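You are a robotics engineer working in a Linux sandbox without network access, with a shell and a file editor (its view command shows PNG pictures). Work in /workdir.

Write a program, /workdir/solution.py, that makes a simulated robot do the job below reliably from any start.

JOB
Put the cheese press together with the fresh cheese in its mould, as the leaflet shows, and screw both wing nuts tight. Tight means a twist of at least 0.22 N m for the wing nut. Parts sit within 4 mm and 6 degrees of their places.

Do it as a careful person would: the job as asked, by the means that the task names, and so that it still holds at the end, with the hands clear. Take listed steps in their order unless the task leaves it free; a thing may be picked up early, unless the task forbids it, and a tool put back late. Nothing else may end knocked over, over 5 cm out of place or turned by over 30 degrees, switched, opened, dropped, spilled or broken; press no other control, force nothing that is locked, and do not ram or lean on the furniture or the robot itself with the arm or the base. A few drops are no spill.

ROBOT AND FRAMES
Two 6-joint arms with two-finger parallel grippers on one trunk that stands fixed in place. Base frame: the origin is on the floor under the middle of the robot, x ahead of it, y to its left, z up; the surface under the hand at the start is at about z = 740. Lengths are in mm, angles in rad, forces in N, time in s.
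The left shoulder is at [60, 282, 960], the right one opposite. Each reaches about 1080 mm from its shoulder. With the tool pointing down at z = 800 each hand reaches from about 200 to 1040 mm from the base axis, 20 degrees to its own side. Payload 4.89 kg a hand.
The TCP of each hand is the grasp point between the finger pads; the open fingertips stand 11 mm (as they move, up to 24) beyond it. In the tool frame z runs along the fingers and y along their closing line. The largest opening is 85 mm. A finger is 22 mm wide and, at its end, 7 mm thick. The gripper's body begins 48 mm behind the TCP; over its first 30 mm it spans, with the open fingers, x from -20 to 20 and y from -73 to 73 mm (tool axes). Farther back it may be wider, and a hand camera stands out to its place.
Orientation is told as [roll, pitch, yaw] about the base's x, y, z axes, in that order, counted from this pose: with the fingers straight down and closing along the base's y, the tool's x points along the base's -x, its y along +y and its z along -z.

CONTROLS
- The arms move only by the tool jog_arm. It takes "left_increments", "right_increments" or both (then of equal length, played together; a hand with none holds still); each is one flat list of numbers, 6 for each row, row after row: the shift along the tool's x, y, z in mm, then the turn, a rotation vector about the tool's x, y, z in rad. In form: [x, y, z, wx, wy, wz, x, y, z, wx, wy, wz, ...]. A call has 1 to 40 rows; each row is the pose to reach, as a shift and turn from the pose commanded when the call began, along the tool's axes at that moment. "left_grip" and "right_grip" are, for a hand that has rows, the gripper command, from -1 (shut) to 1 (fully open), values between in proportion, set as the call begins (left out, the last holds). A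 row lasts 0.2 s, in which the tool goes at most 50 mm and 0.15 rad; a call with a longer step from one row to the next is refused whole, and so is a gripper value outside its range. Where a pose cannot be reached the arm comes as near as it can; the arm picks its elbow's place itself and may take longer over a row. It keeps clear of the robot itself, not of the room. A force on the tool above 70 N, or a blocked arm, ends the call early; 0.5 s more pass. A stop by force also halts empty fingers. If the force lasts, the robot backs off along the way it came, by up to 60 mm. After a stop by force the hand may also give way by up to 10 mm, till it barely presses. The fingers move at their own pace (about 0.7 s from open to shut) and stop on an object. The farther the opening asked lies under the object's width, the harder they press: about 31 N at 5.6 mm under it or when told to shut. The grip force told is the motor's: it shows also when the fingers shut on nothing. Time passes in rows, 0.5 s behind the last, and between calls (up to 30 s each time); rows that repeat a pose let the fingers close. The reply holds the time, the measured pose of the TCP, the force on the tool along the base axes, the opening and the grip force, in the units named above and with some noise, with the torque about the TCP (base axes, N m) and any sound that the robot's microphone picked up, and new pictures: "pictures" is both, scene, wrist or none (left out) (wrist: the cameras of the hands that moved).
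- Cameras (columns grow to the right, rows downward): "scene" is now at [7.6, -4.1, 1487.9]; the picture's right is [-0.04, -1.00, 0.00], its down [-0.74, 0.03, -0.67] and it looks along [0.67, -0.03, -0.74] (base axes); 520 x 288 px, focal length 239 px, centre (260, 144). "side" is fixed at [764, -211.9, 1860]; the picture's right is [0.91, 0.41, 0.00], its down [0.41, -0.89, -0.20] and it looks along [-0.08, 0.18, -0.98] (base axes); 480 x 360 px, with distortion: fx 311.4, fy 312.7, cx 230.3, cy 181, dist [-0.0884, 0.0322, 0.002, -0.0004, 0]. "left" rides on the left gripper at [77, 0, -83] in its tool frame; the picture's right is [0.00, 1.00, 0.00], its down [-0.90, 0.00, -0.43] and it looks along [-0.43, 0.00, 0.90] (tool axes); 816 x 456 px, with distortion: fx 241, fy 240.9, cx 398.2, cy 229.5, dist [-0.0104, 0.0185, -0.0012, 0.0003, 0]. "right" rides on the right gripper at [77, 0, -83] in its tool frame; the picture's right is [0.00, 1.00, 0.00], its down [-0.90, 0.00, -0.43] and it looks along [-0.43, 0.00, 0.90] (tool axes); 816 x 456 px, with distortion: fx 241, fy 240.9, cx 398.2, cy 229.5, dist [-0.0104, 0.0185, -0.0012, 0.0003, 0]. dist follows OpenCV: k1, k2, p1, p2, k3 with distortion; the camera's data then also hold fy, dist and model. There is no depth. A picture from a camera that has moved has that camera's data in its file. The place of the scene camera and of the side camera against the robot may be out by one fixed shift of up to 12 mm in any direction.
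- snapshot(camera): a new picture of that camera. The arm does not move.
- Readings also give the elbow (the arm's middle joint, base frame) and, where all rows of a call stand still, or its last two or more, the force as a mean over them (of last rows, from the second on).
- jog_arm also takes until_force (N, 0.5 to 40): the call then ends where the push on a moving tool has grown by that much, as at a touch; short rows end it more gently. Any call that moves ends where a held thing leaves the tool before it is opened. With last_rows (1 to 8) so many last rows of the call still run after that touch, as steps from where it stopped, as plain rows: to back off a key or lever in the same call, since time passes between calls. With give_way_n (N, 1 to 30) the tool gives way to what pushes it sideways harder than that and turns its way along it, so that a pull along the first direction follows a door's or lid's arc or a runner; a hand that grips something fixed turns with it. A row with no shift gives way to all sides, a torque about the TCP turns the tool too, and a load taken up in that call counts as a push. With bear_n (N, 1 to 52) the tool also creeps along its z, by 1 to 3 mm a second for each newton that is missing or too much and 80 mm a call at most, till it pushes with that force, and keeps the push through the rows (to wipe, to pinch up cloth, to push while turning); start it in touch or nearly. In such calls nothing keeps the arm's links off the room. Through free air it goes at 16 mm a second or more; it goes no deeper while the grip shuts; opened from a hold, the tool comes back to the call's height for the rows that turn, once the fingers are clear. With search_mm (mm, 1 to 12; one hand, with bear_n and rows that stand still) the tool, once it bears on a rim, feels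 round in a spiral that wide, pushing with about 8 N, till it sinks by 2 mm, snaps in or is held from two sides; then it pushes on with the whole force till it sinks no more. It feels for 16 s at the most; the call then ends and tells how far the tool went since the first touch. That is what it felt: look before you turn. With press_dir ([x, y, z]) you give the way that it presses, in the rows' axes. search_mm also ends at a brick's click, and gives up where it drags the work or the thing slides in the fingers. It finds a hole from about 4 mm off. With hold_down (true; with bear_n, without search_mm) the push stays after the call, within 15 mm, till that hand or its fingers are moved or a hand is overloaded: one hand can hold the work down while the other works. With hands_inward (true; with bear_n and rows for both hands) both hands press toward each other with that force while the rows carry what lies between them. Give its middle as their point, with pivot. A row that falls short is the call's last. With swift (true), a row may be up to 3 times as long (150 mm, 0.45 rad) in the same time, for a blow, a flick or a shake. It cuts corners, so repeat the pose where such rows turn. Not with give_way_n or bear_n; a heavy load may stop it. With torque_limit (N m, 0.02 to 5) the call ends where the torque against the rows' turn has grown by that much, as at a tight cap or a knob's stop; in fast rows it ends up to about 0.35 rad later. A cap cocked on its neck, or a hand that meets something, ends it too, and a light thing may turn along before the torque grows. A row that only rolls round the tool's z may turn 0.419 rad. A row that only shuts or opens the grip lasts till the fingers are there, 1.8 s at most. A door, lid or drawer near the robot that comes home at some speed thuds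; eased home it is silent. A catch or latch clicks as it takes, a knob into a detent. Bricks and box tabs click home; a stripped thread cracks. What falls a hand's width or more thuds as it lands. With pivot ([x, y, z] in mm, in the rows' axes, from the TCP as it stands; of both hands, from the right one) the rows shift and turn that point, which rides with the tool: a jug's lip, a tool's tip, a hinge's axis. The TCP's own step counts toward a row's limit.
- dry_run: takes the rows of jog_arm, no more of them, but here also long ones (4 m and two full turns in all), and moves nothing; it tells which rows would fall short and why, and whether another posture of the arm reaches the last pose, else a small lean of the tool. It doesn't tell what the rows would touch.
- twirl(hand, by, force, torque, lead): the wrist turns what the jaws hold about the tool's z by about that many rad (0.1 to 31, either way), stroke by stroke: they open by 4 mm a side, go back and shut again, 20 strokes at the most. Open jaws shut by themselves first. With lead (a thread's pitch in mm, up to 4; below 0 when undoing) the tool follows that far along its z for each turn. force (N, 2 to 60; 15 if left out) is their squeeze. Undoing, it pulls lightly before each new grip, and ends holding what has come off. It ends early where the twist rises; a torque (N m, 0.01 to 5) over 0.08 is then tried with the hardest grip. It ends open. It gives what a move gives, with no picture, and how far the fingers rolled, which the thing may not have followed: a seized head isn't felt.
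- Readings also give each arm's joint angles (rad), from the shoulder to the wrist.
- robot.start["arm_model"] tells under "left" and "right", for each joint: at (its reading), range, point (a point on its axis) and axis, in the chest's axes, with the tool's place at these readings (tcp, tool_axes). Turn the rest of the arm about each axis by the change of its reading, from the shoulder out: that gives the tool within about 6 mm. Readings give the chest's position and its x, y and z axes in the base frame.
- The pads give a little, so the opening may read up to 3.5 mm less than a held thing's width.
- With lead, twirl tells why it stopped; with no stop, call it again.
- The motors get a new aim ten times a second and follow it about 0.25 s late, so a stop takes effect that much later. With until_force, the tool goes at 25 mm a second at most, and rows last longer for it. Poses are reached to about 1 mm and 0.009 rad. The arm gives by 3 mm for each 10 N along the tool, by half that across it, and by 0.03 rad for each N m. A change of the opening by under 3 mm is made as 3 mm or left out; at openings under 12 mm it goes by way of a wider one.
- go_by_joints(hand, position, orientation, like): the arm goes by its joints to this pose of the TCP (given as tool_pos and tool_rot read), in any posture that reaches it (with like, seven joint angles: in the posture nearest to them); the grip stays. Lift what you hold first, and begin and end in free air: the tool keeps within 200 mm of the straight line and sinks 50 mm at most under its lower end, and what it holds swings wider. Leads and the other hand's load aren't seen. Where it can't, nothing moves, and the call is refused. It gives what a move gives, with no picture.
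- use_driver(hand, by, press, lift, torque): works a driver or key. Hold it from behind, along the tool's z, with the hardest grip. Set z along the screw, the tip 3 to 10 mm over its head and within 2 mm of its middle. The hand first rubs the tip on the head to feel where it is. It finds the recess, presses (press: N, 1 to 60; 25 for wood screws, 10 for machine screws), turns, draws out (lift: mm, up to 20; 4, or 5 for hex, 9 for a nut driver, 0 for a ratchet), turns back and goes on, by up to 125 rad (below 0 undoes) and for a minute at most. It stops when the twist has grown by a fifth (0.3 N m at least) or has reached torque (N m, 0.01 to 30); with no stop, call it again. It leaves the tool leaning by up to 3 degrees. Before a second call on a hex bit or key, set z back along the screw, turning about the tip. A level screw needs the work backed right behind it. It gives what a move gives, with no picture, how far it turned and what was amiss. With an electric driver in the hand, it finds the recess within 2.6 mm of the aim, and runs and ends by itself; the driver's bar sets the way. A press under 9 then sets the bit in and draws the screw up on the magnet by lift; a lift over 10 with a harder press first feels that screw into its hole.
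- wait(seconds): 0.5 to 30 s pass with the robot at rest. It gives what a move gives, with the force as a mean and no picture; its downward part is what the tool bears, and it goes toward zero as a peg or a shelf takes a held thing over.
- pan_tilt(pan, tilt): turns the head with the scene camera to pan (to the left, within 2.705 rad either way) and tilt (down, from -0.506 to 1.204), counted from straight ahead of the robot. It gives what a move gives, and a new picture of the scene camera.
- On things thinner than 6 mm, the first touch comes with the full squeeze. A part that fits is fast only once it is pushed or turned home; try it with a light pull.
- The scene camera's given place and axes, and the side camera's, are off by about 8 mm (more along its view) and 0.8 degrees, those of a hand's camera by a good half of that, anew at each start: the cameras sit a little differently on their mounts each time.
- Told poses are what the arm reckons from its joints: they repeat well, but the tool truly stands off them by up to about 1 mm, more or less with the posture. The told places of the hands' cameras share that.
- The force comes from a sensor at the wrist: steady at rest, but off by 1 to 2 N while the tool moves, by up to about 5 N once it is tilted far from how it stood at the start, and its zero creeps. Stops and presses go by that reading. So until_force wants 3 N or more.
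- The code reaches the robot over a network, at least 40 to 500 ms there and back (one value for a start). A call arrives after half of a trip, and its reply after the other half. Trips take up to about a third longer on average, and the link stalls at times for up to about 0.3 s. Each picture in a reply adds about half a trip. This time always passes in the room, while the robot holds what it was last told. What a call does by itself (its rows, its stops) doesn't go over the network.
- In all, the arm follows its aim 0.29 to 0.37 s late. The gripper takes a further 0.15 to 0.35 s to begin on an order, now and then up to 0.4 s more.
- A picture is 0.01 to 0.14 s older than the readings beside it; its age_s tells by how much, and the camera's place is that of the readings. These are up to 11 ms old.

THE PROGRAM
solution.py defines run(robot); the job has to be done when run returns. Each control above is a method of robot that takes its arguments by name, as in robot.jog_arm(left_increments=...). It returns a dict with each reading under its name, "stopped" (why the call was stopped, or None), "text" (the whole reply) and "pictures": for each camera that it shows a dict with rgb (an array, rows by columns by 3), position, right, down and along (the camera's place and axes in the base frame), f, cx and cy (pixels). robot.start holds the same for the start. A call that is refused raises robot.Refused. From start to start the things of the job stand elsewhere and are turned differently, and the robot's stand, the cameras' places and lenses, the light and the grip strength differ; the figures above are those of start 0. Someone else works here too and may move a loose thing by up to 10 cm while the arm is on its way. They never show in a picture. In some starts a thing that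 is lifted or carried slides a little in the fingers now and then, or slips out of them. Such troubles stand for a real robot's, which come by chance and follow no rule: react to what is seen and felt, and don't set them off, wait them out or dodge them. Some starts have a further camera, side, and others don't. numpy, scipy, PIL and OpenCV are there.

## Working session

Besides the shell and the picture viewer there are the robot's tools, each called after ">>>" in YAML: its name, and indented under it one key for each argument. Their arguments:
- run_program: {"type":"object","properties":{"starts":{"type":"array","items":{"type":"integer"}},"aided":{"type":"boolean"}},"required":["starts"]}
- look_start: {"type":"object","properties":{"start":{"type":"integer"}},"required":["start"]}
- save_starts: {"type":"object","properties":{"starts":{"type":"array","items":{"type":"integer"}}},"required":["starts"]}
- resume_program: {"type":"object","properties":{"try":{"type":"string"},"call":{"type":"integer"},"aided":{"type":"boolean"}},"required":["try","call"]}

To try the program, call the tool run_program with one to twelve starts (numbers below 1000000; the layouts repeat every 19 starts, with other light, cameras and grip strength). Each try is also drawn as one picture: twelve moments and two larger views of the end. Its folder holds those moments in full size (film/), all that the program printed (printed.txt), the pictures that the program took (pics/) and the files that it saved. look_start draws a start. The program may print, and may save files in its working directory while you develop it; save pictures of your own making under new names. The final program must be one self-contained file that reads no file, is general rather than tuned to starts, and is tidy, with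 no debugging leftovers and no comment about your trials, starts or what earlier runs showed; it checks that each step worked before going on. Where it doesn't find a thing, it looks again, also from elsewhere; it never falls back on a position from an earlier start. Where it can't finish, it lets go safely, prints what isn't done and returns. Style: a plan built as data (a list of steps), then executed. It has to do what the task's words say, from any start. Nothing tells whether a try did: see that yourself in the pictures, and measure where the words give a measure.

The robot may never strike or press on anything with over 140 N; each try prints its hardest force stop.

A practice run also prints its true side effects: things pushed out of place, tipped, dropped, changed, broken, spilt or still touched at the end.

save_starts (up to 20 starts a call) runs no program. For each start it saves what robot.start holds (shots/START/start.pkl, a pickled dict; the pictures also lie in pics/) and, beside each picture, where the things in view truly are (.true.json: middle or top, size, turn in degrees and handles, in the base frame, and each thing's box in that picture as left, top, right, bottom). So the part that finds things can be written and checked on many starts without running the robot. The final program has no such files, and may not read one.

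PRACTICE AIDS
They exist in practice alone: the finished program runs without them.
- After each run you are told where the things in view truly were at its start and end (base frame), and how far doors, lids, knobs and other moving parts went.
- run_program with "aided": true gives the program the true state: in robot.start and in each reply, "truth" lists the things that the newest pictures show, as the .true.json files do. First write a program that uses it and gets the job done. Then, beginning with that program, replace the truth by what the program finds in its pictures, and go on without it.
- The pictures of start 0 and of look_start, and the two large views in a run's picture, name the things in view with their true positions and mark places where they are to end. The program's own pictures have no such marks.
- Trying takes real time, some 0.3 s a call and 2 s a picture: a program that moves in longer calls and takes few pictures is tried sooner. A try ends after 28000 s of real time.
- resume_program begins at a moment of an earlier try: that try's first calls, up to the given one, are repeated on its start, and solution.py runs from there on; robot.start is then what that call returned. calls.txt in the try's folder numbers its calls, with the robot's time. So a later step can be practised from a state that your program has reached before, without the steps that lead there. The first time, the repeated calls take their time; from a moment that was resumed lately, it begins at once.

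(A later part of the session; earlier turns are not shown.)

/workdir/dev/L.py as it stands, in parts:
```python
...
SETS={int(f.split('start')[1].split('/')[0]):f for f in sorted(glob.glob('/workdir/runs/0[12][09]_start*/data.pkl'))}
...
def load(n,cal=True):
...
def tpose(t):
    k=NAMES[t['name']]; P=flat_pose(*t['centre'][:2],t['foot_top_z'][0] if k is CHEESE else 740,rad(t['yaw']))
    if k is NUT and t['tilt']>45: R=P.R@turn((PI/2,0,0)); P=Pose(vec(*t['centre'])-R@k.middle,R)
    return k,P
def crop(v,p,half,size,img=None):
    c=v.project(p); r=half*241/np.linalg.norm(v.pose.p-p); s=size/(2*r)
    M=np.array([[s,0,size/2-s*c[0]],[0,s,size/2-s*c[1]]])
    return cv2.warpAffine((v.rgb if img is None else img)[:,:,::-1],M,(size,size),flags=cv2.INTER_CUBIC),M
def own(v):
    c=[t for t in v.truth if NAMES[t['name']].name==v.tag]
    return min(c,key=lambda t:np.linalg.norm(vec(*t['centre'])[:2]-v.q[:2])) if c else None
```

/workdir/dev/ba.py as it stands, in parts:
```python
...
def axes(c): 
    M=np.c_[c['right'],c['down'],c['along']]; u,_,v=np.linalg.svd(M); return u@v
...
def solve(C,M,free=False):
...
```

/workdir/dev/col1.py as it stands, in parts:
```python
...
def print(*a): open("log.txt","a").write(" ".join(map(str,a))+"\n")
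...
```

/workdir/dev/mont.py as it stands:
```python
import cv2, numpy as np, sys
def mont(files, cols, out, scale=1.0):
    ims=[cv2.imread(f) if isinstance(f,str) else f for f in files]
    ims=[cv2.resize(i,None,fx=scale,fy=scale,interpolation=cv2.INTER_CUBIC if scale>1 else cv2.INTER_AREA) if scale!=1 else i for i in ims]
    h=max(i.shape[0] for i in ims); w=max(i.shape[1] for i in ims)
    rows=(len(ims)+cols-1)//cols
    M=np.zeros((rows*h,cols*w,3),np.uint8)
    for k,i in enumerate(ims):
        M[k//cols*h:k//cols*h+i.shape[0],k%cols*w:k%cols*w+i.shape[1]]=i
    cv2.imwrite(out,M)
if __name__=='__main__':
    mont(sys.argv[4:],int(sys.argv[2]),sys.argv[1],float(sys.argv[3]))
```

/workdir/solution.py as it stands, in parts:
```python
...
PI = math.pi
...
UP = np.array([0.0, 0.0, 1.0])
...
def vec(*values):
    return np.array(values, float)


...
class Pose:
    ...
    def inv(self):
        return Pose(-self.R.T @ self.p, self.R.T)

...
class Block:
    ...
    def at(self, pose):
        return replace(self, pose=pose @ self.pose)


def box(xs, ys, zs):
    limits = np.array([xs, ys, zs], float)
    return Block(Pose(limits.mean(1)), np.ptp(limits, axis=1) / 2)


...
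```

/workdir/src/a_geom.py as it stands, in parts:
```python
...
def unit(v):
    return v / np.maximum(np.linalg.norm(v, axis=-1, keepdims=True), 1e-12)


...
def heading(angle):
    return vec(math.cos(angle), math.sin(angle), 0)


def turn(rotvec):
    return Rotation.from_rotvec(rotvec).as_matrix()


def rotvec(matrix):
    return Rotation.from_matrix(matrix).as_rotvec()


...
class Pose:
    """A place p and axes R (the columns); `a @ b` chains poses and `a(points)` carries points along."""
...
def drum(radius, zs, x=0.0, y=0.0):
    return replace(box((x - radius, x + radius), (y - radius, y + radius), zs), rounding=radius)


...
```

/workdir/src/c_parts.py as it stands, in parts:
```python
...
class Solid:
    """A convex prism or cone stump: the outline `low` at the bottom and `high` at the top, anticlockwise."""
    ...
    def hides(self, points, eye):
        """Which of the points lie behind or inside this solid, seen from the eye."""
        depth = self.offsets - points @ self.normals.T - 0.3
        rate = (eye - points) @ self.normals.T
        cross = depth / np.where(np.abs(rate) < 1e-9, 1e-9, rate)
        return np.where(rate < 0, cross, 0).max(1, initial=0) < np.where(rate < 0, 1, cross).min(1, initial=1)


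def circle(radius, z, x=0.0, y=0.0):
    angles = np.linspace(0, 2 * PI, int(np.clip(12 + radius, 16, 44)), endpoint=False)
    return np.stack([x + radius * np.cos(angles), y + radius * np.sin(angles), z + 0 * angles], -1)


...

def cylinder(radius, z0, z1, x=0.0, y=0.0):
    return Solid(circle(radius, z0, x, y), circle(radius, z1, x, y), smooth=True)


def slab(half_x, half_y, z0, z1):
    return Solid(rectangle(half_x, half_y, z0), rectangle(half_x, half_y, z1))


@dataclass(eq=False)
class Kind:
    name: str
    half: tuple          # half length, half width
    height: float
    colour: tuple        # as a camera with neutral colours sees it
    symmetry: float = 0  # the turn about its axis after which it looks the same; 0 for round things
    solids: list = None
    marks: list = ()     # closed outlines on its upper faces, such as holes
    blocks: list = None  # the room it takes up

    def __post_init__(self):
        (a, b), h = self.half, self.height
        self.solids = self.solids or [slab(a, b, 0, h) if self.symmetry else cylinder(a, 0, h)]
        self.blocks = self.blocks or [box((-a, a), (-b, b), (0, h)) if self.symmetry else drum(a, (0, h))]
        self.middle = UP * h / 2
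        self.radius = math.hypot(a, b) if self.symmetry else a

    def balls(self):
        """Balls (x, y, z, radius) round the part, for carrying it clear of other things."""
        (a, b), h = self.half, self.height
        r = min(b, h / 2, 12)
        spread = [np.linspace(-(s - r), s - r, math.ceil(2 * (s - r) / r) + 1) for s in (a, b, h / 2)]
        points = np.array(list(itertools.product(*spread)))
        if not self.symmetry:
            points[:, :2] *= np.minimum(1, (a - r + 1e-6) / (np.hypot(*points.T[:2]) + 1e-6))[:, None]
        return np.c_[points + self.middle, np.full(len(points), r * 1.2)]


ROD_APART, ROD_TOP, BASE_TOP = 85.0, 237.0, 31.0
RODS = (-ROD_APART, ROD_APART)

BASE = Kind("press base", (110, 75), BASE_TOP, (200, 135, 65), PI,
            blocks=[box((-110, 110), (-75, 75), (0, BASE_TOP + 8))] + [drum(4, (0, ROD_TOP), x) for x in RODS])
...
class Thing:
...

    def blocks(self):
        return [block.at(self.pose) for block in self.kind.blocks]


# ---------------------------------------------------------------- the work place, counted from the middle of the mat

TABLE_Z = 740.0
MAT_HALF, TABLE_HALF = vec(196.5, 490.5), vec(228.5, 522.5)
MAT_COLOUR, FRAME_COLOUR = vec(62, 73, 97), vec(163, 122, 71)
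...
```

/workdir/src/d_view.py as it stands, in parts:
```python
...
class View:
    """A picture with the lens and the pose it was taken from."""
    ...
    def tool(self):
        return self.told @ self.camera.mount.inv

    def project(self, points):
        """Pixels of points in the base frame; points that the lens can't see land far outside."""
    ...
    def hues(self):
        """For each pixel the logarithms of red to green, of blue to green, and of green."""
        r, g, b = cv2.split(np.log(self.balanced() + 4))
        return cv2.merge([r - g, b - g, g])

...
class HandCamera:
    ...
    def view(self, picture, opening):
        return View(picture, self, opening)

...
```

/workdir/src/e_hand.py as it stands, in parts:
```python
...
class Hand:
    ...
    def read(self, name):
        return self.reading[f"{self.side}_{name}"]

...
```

View /workdir/v/a.png

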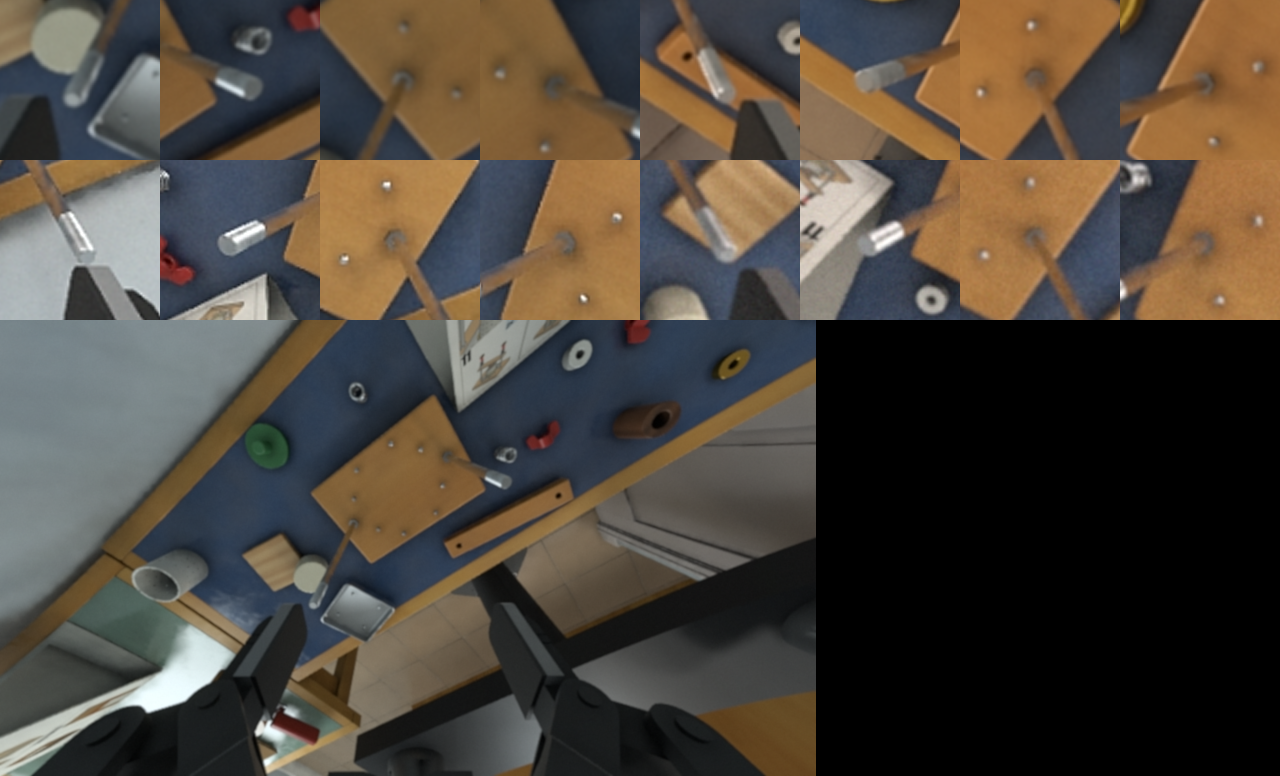

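```bash
cd /workdir; cat > src/d_w_fit.py <<'EOF'


# ---------------------------------------------------------------- fitting a part's shape to pictures

def sample(image, pixels):
    """The image's values at these pixels; 0 outside it."""
    flat = np.asarray(pixels, np.float32).reshape(-1, 2)
    padded = np.resize(flat, (len(flat) // 1000 + 1, 1000, 2))
    values = cv2.remap(image, padded, None, cv2.INTER_LINEAR).reshape(-1, *image.shape[2:])
    return values[:len(flat)].reshape(*pixels.shape[:-1], *image.shape[2:])


def likeness(kind, hues):
    """From 0 to 1: how well these hues (see View.hues) suit the kind's colour."""
    red, blue, red_spread, blue_spread, darkest, brightest = kind.colour
    light = np.minimum(hues[..., 2] - darkest, brightest - hues[..., 2])
    off = ((hues[..., 0] - red) / red_spread) ** 2 + ((hues[..., 1] - blue) / blue_spread) ** 2
    return (1 / (1 + off * off) * (light / 0.25 + 1).clip(0, 1)).astype(np.float32)


class Outline:
    """Points along the edges of a thing that a view should show, with the way across each edge in the picture."""

    def __init__(self, thing, view, others=(), spacing=2.5):
        kind, pose = thing.kind, thing.pose
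        self.view, eye = view, pose.inv(view.pose.p)
        edges = [(m, np.roll(m, -1, 0), np.zeros(len(m))) for m in kind.marks if eye[2] > m[0, 2]]
        for solid in kind.solids:
            a, b = (((eye - solid.starts) * face).sum(1) > 0 for face in (solid.face_a, solid.face_b))
            shown = (a != b) | (a & solid.sharp)
            outward = np.sign(np.cross(solid.starts - eye, solid.ends - eye) @ (eye - solid.corners.mean(0)))
            edges.append((solid.starts[shown], solid.ends[shown], (outward * (a != b))[shown]))
        starts, ends, outward = (np.concatenate(column) for column in zip(*edges))
        lengths = np.linalg.norm(np.cross(unit(starts - eye), unit(ends - eye)), axis=1) * view.focal[0] + 1e-6
        along = np.interp(np.arange(spacing / 2, lengths.sum(), spacing), np.r_[0, lengths.cumsum()], np.arange(len(lengths) + 1))
        edge = along.astype(int)
        points = starts[edge] + (ends - starts)[edge] * (along - edge)[:, None]
        shown = ~np.any([solid.hides(points, eye) for solid in kind.solids], 0)
        self.expected = int(shown.sum())
        pixels = view.project(pose(points))
        shown &= sample(view.unhidden, pixels) > 0
        for other in others:
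            for solid in other.kind.solids if other is not thing and other.may_hide(thing, view.pose.p) else ():
                shown[shown] = ~solid.hides(other.pose.inv(pose(points[shown])), other.pose.inv(view.pose.p))
        edge, self.points, self.pixels = edge[shown], pose(points[shown]), pixels[shown]
        way = unit(view.project(self.points + unit(ends - starts)[edge] @ pose.R.T) - self.pixels)
        self.rim = outward[edge] != 0
        self.across = way[:, ::-1] * (1, -1) * np.where(outward[edge] < 0, 1, -1)[:, None]

    def shifts(self, frame):
        """How far the pixels move for each mm along and each rad about the frame's axes: (points, 2, 6)."""
        steps = [axis for axis in frame.R.T] + [np.cross(axis, self.points - frame.p) for axis in frame.R.T]
        return np.stack([(self.view.project(self.points + 0.01 * step) - self.pixels) * 100 for step in steps], -1)

    def contrast(self, pixels):
        """The colour gradient across the edges, and along them, at pixels of shape (..., points, 2)."""
        xx, xy, yy = np.moveaxis(sample(self.view.slopes, pixels), -1, 0)
        x, y = self.across.T
        across = (x * x * xx + 2 * x * y * xy + y * y * yy).clip(0)
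        return np.sqrt(across), np.sqrt((xx + yy - across).clip(0))

    def evidence(self, kind, pixels):
        """For each point how much it looks like an edge, and how well the colours inside and outside of it suit."""
        across, along = self.contrast(pixels)
        inside, outside = (likeness(kind, sample(self.view.hues, pixels + self.across * d)) for d in (-2.0, 2.5))
        return (across - along) / (across + along + 3), np.where(self.rim, inside, 0), np.where(self.rim, outside, 0)


def nudged(pose, frame, step):
    """The pose after a shift along and a turn about the frame's axes."""
    return frame @ Pose(step[:3], turn(step[3:])) @ frame.inv @ pose


def outlines(thing, views, others, spacing=2.5):
    found = (Outline(thing, view, others, spacing) for view in views)
    return [outline for outline in found if len(outline.points) >= max(8, 0.2 * outline.expected)]


def search(thing, views, reach, axes=np.eye(3), others=()):
    """The thing at the best of a grid of poses, out to `reach` (3 shifts along and 3 turns about the axes)."""
    frame = Pose(thing.centre, axes)
    lines = outlines(thing, views, others, max(3.0, thing.kind.radius / 6))
    if not lines:
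        return thing
    shifts = [line.shifts(frame) for line in lines]
    pixels_moved = np.sqrt((np.concatenate(shifts) ** 2).sum(1).mean(0)) * reach
    cell = max(1.3, (np.prod(2 * pixels_moved[pixels_moved > 1]) / 1500) ** (1 / max(1, (pixels_moved > 1).sum())))
    grid = np.array(list(itertools.product(*(np.linspace(-r, r, 2 * int(n) + 1) if n >= 1 else [0.0]
                                             for r, n in zip(reach, pixels_moved / cell + 0.5)))))
    score = 0
    for line, shift in zip(lines, shifts):
        edge, inside, outside = line.evidence(thing.kind, line.pixels + np.einsum("pij,gj->gpi", shift, grid))
        score += (edge + 0.5 * (inside - outside)).sum(1)
    return replace(thing, pose=nudged(thing.pose, frame, grid[np.argmax(score)]))


def refine(thing, views, doubt, axes=np.eye(3), others=(), prior=None):
    """The thing with its edges drawn onto those of the pictures; `doubt` is how far off its prior pose may be."""
    free, prior = np.flatnonzero(doubt), prior or thing.pose
    for width in (3.0, 2.0, 1.5, 1.5):
        frame = Pose(thing.centre, axes)
        rows, misses, weights = [], [], []
        for line in outlines(thing, views, others):
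            offsets = np.arange(-width - 0.5, width + 0.51, 0.5)
            strength = line.contrast(line.pixels + offsets[:, None, None] * line.across)[0]
            peaks = (strength[1:-1] >= strength[:-2]) & (strength[1:-1] > strength[2:])
            best = (peaks * strength[1:-1] / (1 + (offsets[1:-1, None] / width) ** 2)).argmax(0) + 1
            a, b, c = (np.take_along_axis(strength, best[None] + k, 0)[0] for k in (-1, 0, 1))
            misses.append(offsets[best] + (0.25 * (c - a) / np.maximum(2 * b - a - c, 1e-6)).clip(-0.25, 0.25))
            weights.append(peaks.any(0) * b * b / (b * b + 25) / (1 + len(b) / 60))
            rows.append(np.einsum("pi,pij->pj", line.across, line.shifts(frame))[:, free])
        if not rows:
            break
        rows, misses, weights = (np.concatenate(x) for x in (rows, misses, weights))
        back = np.r_[prior(thing.kind.middle) - frame.p, rotvec(prior.R @ thing.pose.R.T)].reshape(2, 3) @ axes
        pull, step = np.diag(np.asarray(doubt, float)[free] ** -2), np.zeros(6)
        for _ in range(5):
            w = weights / (1 + ((misses - rows @ step[free]) / (0.35 * width)) ** 2)
            step[free] = np.linalg.solve((rows.T * w) @ rows + pull, (rows.T * w) @ misses + pull @ back.ravel()[free])
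        thing = replace(thing, pose=nudged(thing.pose, frame, step))
    return thing


def match(thing, views, others=()):
    """From 0 to about 1: how well the pictures bear the thing out. None if they can't show it."""
    lines = outlines(thing, views, others)
    if not lines:
        return None
    edge, inside, outside = (np.concatenate(x) for x in zip(*(line.evidence(thing.kind, line.pixels) for line in lines)))
    rim = np.concatenate([line.rim for line in lines])
    if rim.sum() < 5:
        return None
    return max(0.0, edge[rim].mean()) * math.sqrt(max(0.0, (inside - outside / 2)[rim].mean())) / 0.7
EOF
python - <<'EOF'
s=open('/workdir/src/c_parts.py').read()
a=s.index("BASE = Kind("); b=s.index("@dataclass(eq=False)\nclass Thing")
s=s[:a]+'''WOOD = (0.32, -0.49, 0.13, 0.2, 4.2, 5.3)
WHITE = (0.0, 0.0, 0.08, 0.08, 4.2, 6.0)
STEEL = (-0.01, 0.04, 0.09, 0.1, 4.0, 6.0)

BASE = Kind("press base", (110, 75), BASE_TOP, WOOD, PI,
            solids=[slab(110, 75, 0, BASE_TOP)] + [cylinder(4, BASE_TOP, ROD_TOP, x) for x in RODS],
            blocks=[box((-110, 110), (-75, 75), (0, BASE_TOP + 8))] + [drum(4, (0, ROD_TOP), x) for x in RODS])
TRAY = Kind("whey tray", (55.5, 55.5), 20, STEEL, PI / 2)
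STRAINER = Kind("strainer", (38.5, 38.5), 18, (0.22, -1.05, 0.16, 0.4, 4.0, 5.5), marks=[circle(36, 18)])
MOULD = Kind("mould", (34, 34), 64, WHITE, marks=[circle(31.5, 64)])
CHEESE = Kind("cheese", (28.5, 28.5), 42, (0.025, -0.09, 0.07, 0.09, 4.5, 6.0))
FOLLOWER = Kind("follower", (30, 30), 34, (-0.53, -0.36, 0.22, 0.24, 3.7, 5.2),
                solids=[cylinder(30, 0, 10), cylinder(9, 10, 34)], blocks=[drum(30, (0, 10)), drum(9, (0, 34))])
PUSHER = Kind("pusher block", (20, 20), 46, (0.31, -0.16, 0.17, 0.17, 3.0, 4.4), marks=[circle(10, 46)])
BAR = Kind("bar", (105, 18), 18, WOOD, PI, marks=[circle(5, 18, x) for x in RODS])
SPACER = Kind("spacer", (13, 13), 14, WHITE, marks=[circle(4.7, 14)])
SPRING = Kind("spring", (9.5, 9.5), 38, STEEL)
COLLAR = Kind("collar", (13, 13), 8, (0.22, -0.8, 0.15, 0.28, 3.8, 5.2), marks=[circle(4.7, 8)])
NUT = Kind("wing nut", (21.5, 9.5), 24, (0.95, -0.02, 0.42, 0.22, 3.0, 4.8), PI,
           solids=[cylinder(9.5, 0, 14), wing(1), wing(-1)])
BOARD = Kind("board", (42.5, 42.5), 10, (0.24, -0.38, 0.13, 0.2, 4.4, 5.5), PI / 2)


'''+s[b:]
s=s.replace("    colour: tuple        # as a camera with neutral colours sees it","    colour: tuple        # its red and blue hue (see View.hues), their spreads, its least and most light")
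s=s.replace('''@dataclass(eq=False)
class Kind''','''def wing(side):
    outline = np.array([(8, 0, 2), (8, 0, 14), (11, 0, 24), (19.5, 0, 24), (21.5, 0, 21), (21.5, 0, 9)])
    return Solid(*((outline + (0, y, 0)) * (side, side, 1) for y in (-2.5, 2.5)))


@dataclass(eq=False)
class Kind''')
s=s.replace('''    def blocks(self):
        return [block.at(self.pose) for block in self.kind.blocks]
''','''    def blocks(self):
        return [block.at(self.pose) for block in self.kind.blocks]

    def may_hide(self, other, eye):
        a, b = self.centre - eye, other.centre - eye
        spans = sum(math.atan2(t.kind.extent, np.linalg.norm(v)) for t, v in ((self, a), (other, b)))
        return unit(a) @ unit(b) > math.cos(1.3 * spans)
''')
s=s.replace("        self.radius = math.hypot(a, b) if self.symmetry else a\n","        self.radius = math.hypot(a, b) if self.symmetry else a\n        self.extent = max(np.linalg.norm(solid.corners - self.middle, axis=1).max() for solid in self.solids)\n")
open('/workdir/src/c_parts.py','w').write(s)
EOF
cd dev; cat >> L.py <<'EOF'
def overlay(v,t,size=200,half=None,others=()):
    im,M=crop(v,t.centre,half or t.kind.radius*1.2+12,size); o=Outline(t,v,others)
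    for p,a,r in zip(o.pixels,o.across,o.rim):
        q=M@np.r_[p,1]; cv2.circle(im,(int(q[0]*8),int(q[1]*8)),6,(0,255,0) if r else (255,0,255),-1,cv2.LINE_AA,3)
    return im
def things_of(v): return [Thing(*tpose(t)) for t in v.truth]
EOF
cat > f1.py <<'EOF'
from L import *
ims={}; E={}
for n in SETS:
    st,cams,V=load(n)
    for v in V:
        if v.tag=='survey': continue
        tt=own(v); t=Thing(*tpose(tt)); k=t.kind
        if k is CHEESE and tt['tilt']>3: continue
        oth=[o for o in things_of(v) if np.linalg.norm(o.pose.p-t.pose.p)>1]
        yaw=.1 if k.symmetry else 0
        a=search(t,[v],(6,6,0,0,0,yaw),others=oth); b=refine(a,[v],(9,9,0,0,0,yaw),others=oth)
        o=Outline(b,v); 
        E.setdefault(k.name,[]).append([*(v.tool.R.T@(b.centre-t.centre))[:2],math.degrees(rotvec(b.pose.R@t.pose.R.T)[2]),match(b,[v],oth)])
        ims.setdefault(k.name,[]).append(overlay(v,b,216,others=oth))
for k,e in E.items(): e=np.array(e); print(f'{k:13s}',len(e),e.mean(0),e.std(0),abs(e).max(0)[:3],e[:,3].min().round(2))
mont([i for l in ims.values() for i in l[1:3]],6,'/workdir/v/a.png')
EOF
time python f1.py
```

```text
collar        18 [0.19 0.05 0.   0.65] [0.77 0.76 0.   0.07] [1.56 1.61 0.  ] 0.42
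bar           11 [-0.22  0.94  0.12  0.67] [0.55 0.9  0.23 0.15] [1.21 2.64 0.45] 0.45
spacer        17 [-0.12  0.43  0.    1.05] [0.84 0.71 0.   0.09] [1.89 1.77 0.  ] 0.82
pusher block  11 [-0.05  0.39  0.    0.65] [1.24 0.61 0.   0.09] [2.13 1.55 0.  ] 0.51
press base    20 [-0.06 -0.05  0.03  0.59] [0.89 0.57 0.27 0.06] [2.32 1.2  0.62] 0.43
mould         9 [0.2  0.89 0.   1.04] [0.5  0.45 0.   0.14] [0.91 1.93 0.  ] 0.71
follower      9 [0.52 0.69 0.   0.63] [0.93 0.75 0.   0.1 ] [1.48 1.84 0.  ] 0.46
strainer      11 [-0.32  0.45  0.    0.86] [0.77 0.56 0.   0.16] [2.29 1.64 0.  ] 0.61
cheese        8 [0.35 0.4  0.   0.69] [1.65 1.02 0.   0.19] [3.26 1.8  0.  ] 0.41
whey tray     11 [-1.35  0.43  0.03  0.67] [0.93 1.49 0.31 0.2 ] [2.75 3.91 0.52] 0.42
spring        16 [-1.22  0.17  0.    0.68] [0.93 0.68 0.   0.12] [2.58 1.48 0.  ] 0.5
wing nut      9 [-0.65 -0.34 -0.12  0.64] [0.86 0.6  0.89 0.06] [1.99 1.26 1.98] 0.51
real	0m14.693s
user	0m14.449s
sys	0m0.392s
```

View /workdir/v/a.png

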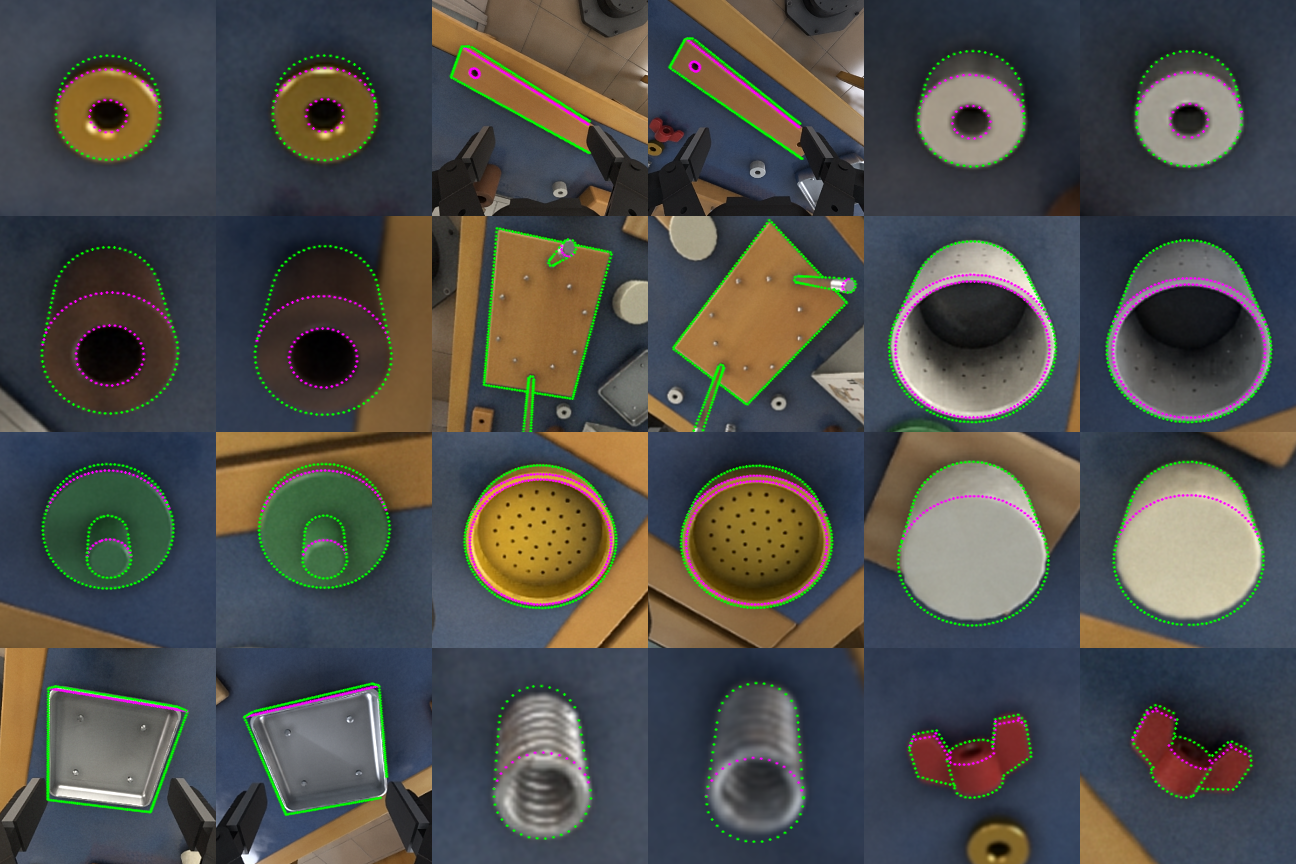

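```bash
cd /workdir
python - <<'EOF'
s=open('/workdir/src/c_parts.py').read()
s=s.replace('''def cylinder(radius, z0, z1, x=0.0, y=0.0):
    return Solid(circle(radius, z0, x, y), circle(radius, z1, x, y), smooth=True)
''','''def rounded_square(half, corner, z):
    return np.array([(half - corner) * math.sqrt(2) * heading(PI / 4 + k * PI / 2) + corner * heading((k + s) * PI / 2) + UP * z
                     for k in range(4) for s in (0, 1 / 3, 2 / 3, 1)])


def cylinder(radius, z0, z1, x=0.0, top_radius=None):
    low = circle(radius, z0)
    high = low * ((top_radius or radius) / radius) * (1, 1, 0) + UP * z1
    return Solid(low + (x, 0, 0), high + (x, 0, 0), smooth=True)
''')
s=s.replace('''def circle(radius, z, x=0.0, y=0.0):''','''def circle(radius, z, x=0.0):''').replace("y + radius * np.sin(angles)","radius * np.sin(angles)")
open('/workdir/src/c_parts.py','w').write(s)
EOF
cd dev; cat > f2.py <<'EOF'
from L import *
def rk(k,**kw): return replace(k,**kw)
def wing2(side,p):
    o=np.array([(8,0,p[0]),(8,0,14),(p[1],0,p[2]),(p[3],0,p[2]),(p[4],0,p[5]),(p[4],0,p[6])])
    return Solid(*((o+(0,y,0))*(side,side,1) for y in(-p[7],p[7])))
M={
TRAY:([55,55,20,6,52.5],lambda p:rk(TRAY,solids=[Solid(rounded_square(p[0],p[3],0),rounded_square(p[1],p[3],p[2]),True)],marks=[rounded_square(p[4],p[3]-2,p[2])])),
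SPRING:([9,9,37,6],lambda p:rk(SPRING,solids=[cylinder(p[0],0,p[2],0,p[1])],marks=[circle(p[3],p[2])])),
CHEESE:([28.5,28,41.5],lambda p:rk(CHEESE,solids=[cylinder(p[0],0,p[2],0,p[1])])),
STRAINER:([38.5,38.5,18,36],lambda p:rk(STRAINER,solids=[cylinder(p[0],0,p[2],0,p[1])],marks=[circle(p[3],p[2])])),
MOULD:([34,34,64,31],lambda p:rk(MOULD,solids=[cylinder(p[0],0,p[2],0,p[1])],marks=[circle(p[3],p[2])])),
FOLLOWER:([30,30,10,9,8.5,33.5],lambda p:rk(FOLLOWER,solids=[cylinder(p[0],0,p[2],0,p[1]),cylinder(p[3],p[2],p[5],0,p[4])])),
PUSHER:([20,20,46,10],lambda p:rk(PUSHER,solids=[cylinder(p[0],0,p[2],0,p[1])],marks=[circle(p[3],p[2])])),
SPACER:([13,13,14,4.5],lambda p:rk(SPACER,solids=[cylinder(p[0],0,p[2],0,p[1])],marks=[circle(p[3],p[2])])),
COLLAR:([13,13,8,4.7],lambda p:rk(COLLAR,solids=[cylinder(p[0],0,p[2],0,p[1])],marks=[circle(p[3],p[2])])),
BAR:([105,18,18,4.7,85],lambda p:rk(BAR,solids=[slab(p[0],p[1],0,p[2])],marks=[circle(p[3],p[2],x*p[4]) for x in(-1,1)])),
BASE:([110,75,29,4,237,85],lambda p:rk(BASE,solids=[slab(p[0],p[1],0,p[2])]+[cylinder(p[3],p[2],p[4],x*p[5]) for x in(-1,1)])),
NUT:([2,11,24,19.5,21.5,21,9,2.3,9.5,14,9.3],lambda p:rk(NUT,solids=[cylinder(p[8],0,p[9],0,p[10]),wing2(1,p),wing2(-1,p)])),
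}
ks=[k for i,k in enumerate(M) if i%2==int(sys.argv[1])]
S={k:[] for k in M}
for n in SETS:
    st,cams,V=load(n)
    for v in V:
        if v.tag=='survey': continue
        tt=own(v); t=Thing(*tpose(tt)); k=t.kind
        if k not in ks or k is CHEESE and tt['tilt']>3: continue
        yaw=.1 if k.symmetry else 0
        oth=[o for o in things_of(v) if np.linalg.norm(o.pose.p-t.pose.p)>1]
        b=refine(search(t,[v],(6,6,0,0,0,yaw),others=oth),[v],(9,9,0,0,0,yaw),others=oth); S[k].append((v,b,yaw))
for k in ks:
    p,f=M[k]; p=np.array(p,float)
    def sc(p):
        K=f(p); r=[]
        for v,b,yaw in S[k][:12]:
            t=refine(Thing(K,b.pose),[v],(9,9,0,0,0,yaw)); o=Outline(t,v,spacing=1.5); a,l=o.contrast(o.pixels); r.append(np.sqrt((a-l).clip(0)).mean())
        return np.mean(r)
    best=b0=sc(p)
    for d in(1,.5,.5,.25):
        for i in range(len(p)):
            for sg in(1,-1):
                q=p.copy(); q[i]+=sg*d; s=sc(q)
                if s>best: best,p=s,q; break
    print(k.name,p,round(b0,3),round(best,3),flush=True)
EOF
export OMP_NUM_THREADS=1; (python f2.py 0 & python f2.py 1; wait)
```

```text
spring [ 8.75  9.5  35.75  7.  ] 3.774 4.194
whey tray [53.75 54.5  20.25  7.75 54.5 ] 3.989 4.69
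cheese [27.5 28.  41. ] 4.43 4.902
strainer [38.25 38.5  17.   34.5 ] 4.046 4.494
mould [34.   34.   63.   30.75] 5.096 5.255
follower [29.5  30.    9.5   8.5   9.   32.25] 2.693 2.839
pusher block [19.5 20.  46.   9.5] 2.583 2.645
spacer [13.   13.25 13.25  4.5 ] 5.508 5.584
collar [11.   13.25  5.75  4.45] 3.9 4.552
bar [104.75  17.75  16.75   4.7   85.25] 3.802 4.164
press base [110.   75.   27.5   4.  235.   85. ] 3.926 3.974
wing nut [ 0.5 12.  24.  19.5 21.5 22.   8.   1.8  9.  15.   9.3] 2.588 2.965
```

```bash
cd /workdir; python - <<'EOF'
s=open('/workdir/src/c_parts.py').read()
a=s.index("BASE = Kind("); b=s.index("@dataclass(eq=False)\nclass Thing")
s=s[:a]+'''BASE = Kind("press base", (110, 75), BASE_TOP, WOOD, PI,
            solids=[slab(110, 75, 0, 28)] + [cylinder(4, 28, ROD_TOP - 1, x) for x in RODS],
            blocks=[box((-110, 110), (-75, 75), (0, BASE_TOP + 8))] + [drum(4, (0, ROD_TOP), x) for x in RODS])
TRAY = Kind("whey tray", (55.5, 55.5), 20, STEEL, PI / 2,
            solids=[Solid(rounded_square(54, 7.5, 0), rounded_square(54.5, 7.5, 20), smooth=True)])
STRAINER = Kind("strainer", (38.5, 38.5), 18, (0.22, -1.05, 0.16, 0.4, 4.0, 5.5),
                solids=[cylinder(38.4, 0, 17.3)], marks=[circle(34.6, 17.3)])
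MOULD = Kind("mould", (34, 34), 64, WHITE, solids=[cylinder(34, 0, 63.3)], marks=[circle(30.8, 63.3)])
CHEESE = Kind("cheese", (28.5, 28.5), 42, (0.025, -0.09, 0.07, 0.09, 4.5, 6.0), solids=[cylinder(28, 0, 41)])
FOLLOWER = Kind("follower", (30, 30), 34, (-0.53, -0.36, 0.22, 0.24, 3.7, 5.2),
                solids=[cylinder(29.8, 0, 9.5), cylinder(8.8, 9.5, 33)], blocks=[drum(30, (0, 10)), drum(9, (0, 34))])
PUSHER = Kind("pusher block", (20, 20), 46, (0.31, -0.16, 0.17, 0.17, 3.0, 4.4),
              solids=[cylinder(19.8, 0, 45.7)], marks=[circle(9.6, 45.7)])
BAR = Kind("bar", (105, 18), 18, WOOD, PI, solids=[slab(104.8, 17.8, 0, 17)], marks=[circle(4.7, 17.5, x) for x in RODS])
SPACER = Kind("spacer", (13, 13), 14, WHITE, solids=[cylinder(13.1, 0, 13.5)], marks=[circle(4.5, 13.5)])
SPRING = Kind("spring", (9.5, 9.5), 38, STEEL, solids=[cylinder(9.2, 0, 36.5)], marks=[circle(6.7, 36.5)])
COLLAR = Kind("collar", (13, 13), 8, (0.22, -0.8, 0.15, 0.28, 3.8, 5.2),
              solids=[cylinder(12, 0, 7, top_radius=13.1)], marks=[circle(4.5, 7)])
NUT = Kind("wing nut", (21.5, 9.5), 24, (0.95, -0.02, 0.42, 0.22, 3.0, 4.8), PI,
           solids=[cylinder(9.3, 0, 14.5), wing(1), wing(-1)])
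BOARD = Kind("board", (42.5, 42.5), 10, (0.24, -0.38, 0.13, 0.2, 4.4, 5.5), PI / 2)


'''+s[b:]
s=s.replace("[(8, 0, 2), (8, 0, 14), (11, 0, 24), (19.5, 0, 24), (21.5, 0, 21), (21.5, 0, 9)]","[(8, 0, 1), (8, 0, 14), (12, 0, 24), (19.5, 0, 24), (21.5, 0, 22), (21.5, 0, 8.3)]").replace("for y in (-2.5, 2.5)","for y in (-2, 2)")
open('/workdir/src/c_parts.py','w').write(s)
EOF
cd dev; python f1.py; python - <<'EOF'
from L import *
ims=[]
S=pickle.load(open('/workdir/runs/005_start0/survey0.pkl','rb'))
for s in S:
    if s['tag'] in('collar','nut'):
        v=View(s['pic']); P=vec(518,-394,744) if s['tag']=='collar' else vec(586,-186,749)
        ims.append(crop(v,P,30,200)[0])
for n in (19,24,28,32):
    st,cams,V=load(n); v=[v for v in V if v.tag=='cheese'][0]; ims.append(crop(v,vec(*own(v)['centre']),110,200)[0])
mont(ims[:12],6,'/workdir/v/a.png')
EOF
```

```text
collar        18 [-0.31  0.03  0.    0.81] [0.77 0.75 0.   0.11] [1.46 1.59 0.  ] 0.46
bar           11 [-0.12  0.6   0.05  0.81] [0.55 0.68 0.22 0.12] [0.95 1.9  0.46] 0.61
spacer        17 [-0.33  0.43  0.    1.06] [0.84 0.72 0.   0.09] [2.11 1.8  0.  ] 0.83
pusher block  11 [-0.01  0.37  0.    0.68] [1.2  0.59 0.   0.08] [2.08 1.4  0.  ] 0.54
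press base    20 [-0.07 -0.1   0.04  0.66] [0.87 0.53 0.26 0.04] [2.15 1.34 0.46] 0.54
mould         9 [0.41 0.96 0.   1.12] [0.63 0.41 0.   0.07] [1.39 1.79 0.  ] 0.96
follower      9 [0.32 0.7  0.   0.68] [0.97 0.7  0.   0.09] [1.71 1.83 0.  ] 0.49
strainer      11 [0.04 0.55 0.   0.93] [0.85 0.56 0.   0.13] [1.96 1.7  0.  ] 0.68
cheese        8 [0.39 0.33 0.   0.98] [1.2  0.76 0.   0.11] [2.61 1.55 0.  ] 0.78
whey tray     11 [0.54 0.33 0.04 0.96] [1.01 0.83 0.33 0.16] [2.21 1.9  0.64] 0.58
spring        16 [-0.46  0.29  0.    0.89] [0.82 0.65 0.   0.06] [1.98 1.35 0.  ] 0.78
wing nut      9 [-0.73 -0.38  0.01  0.71] [0.89 0.66 0.43 0.06] [2.51 1.31 0.72] 0.58
```

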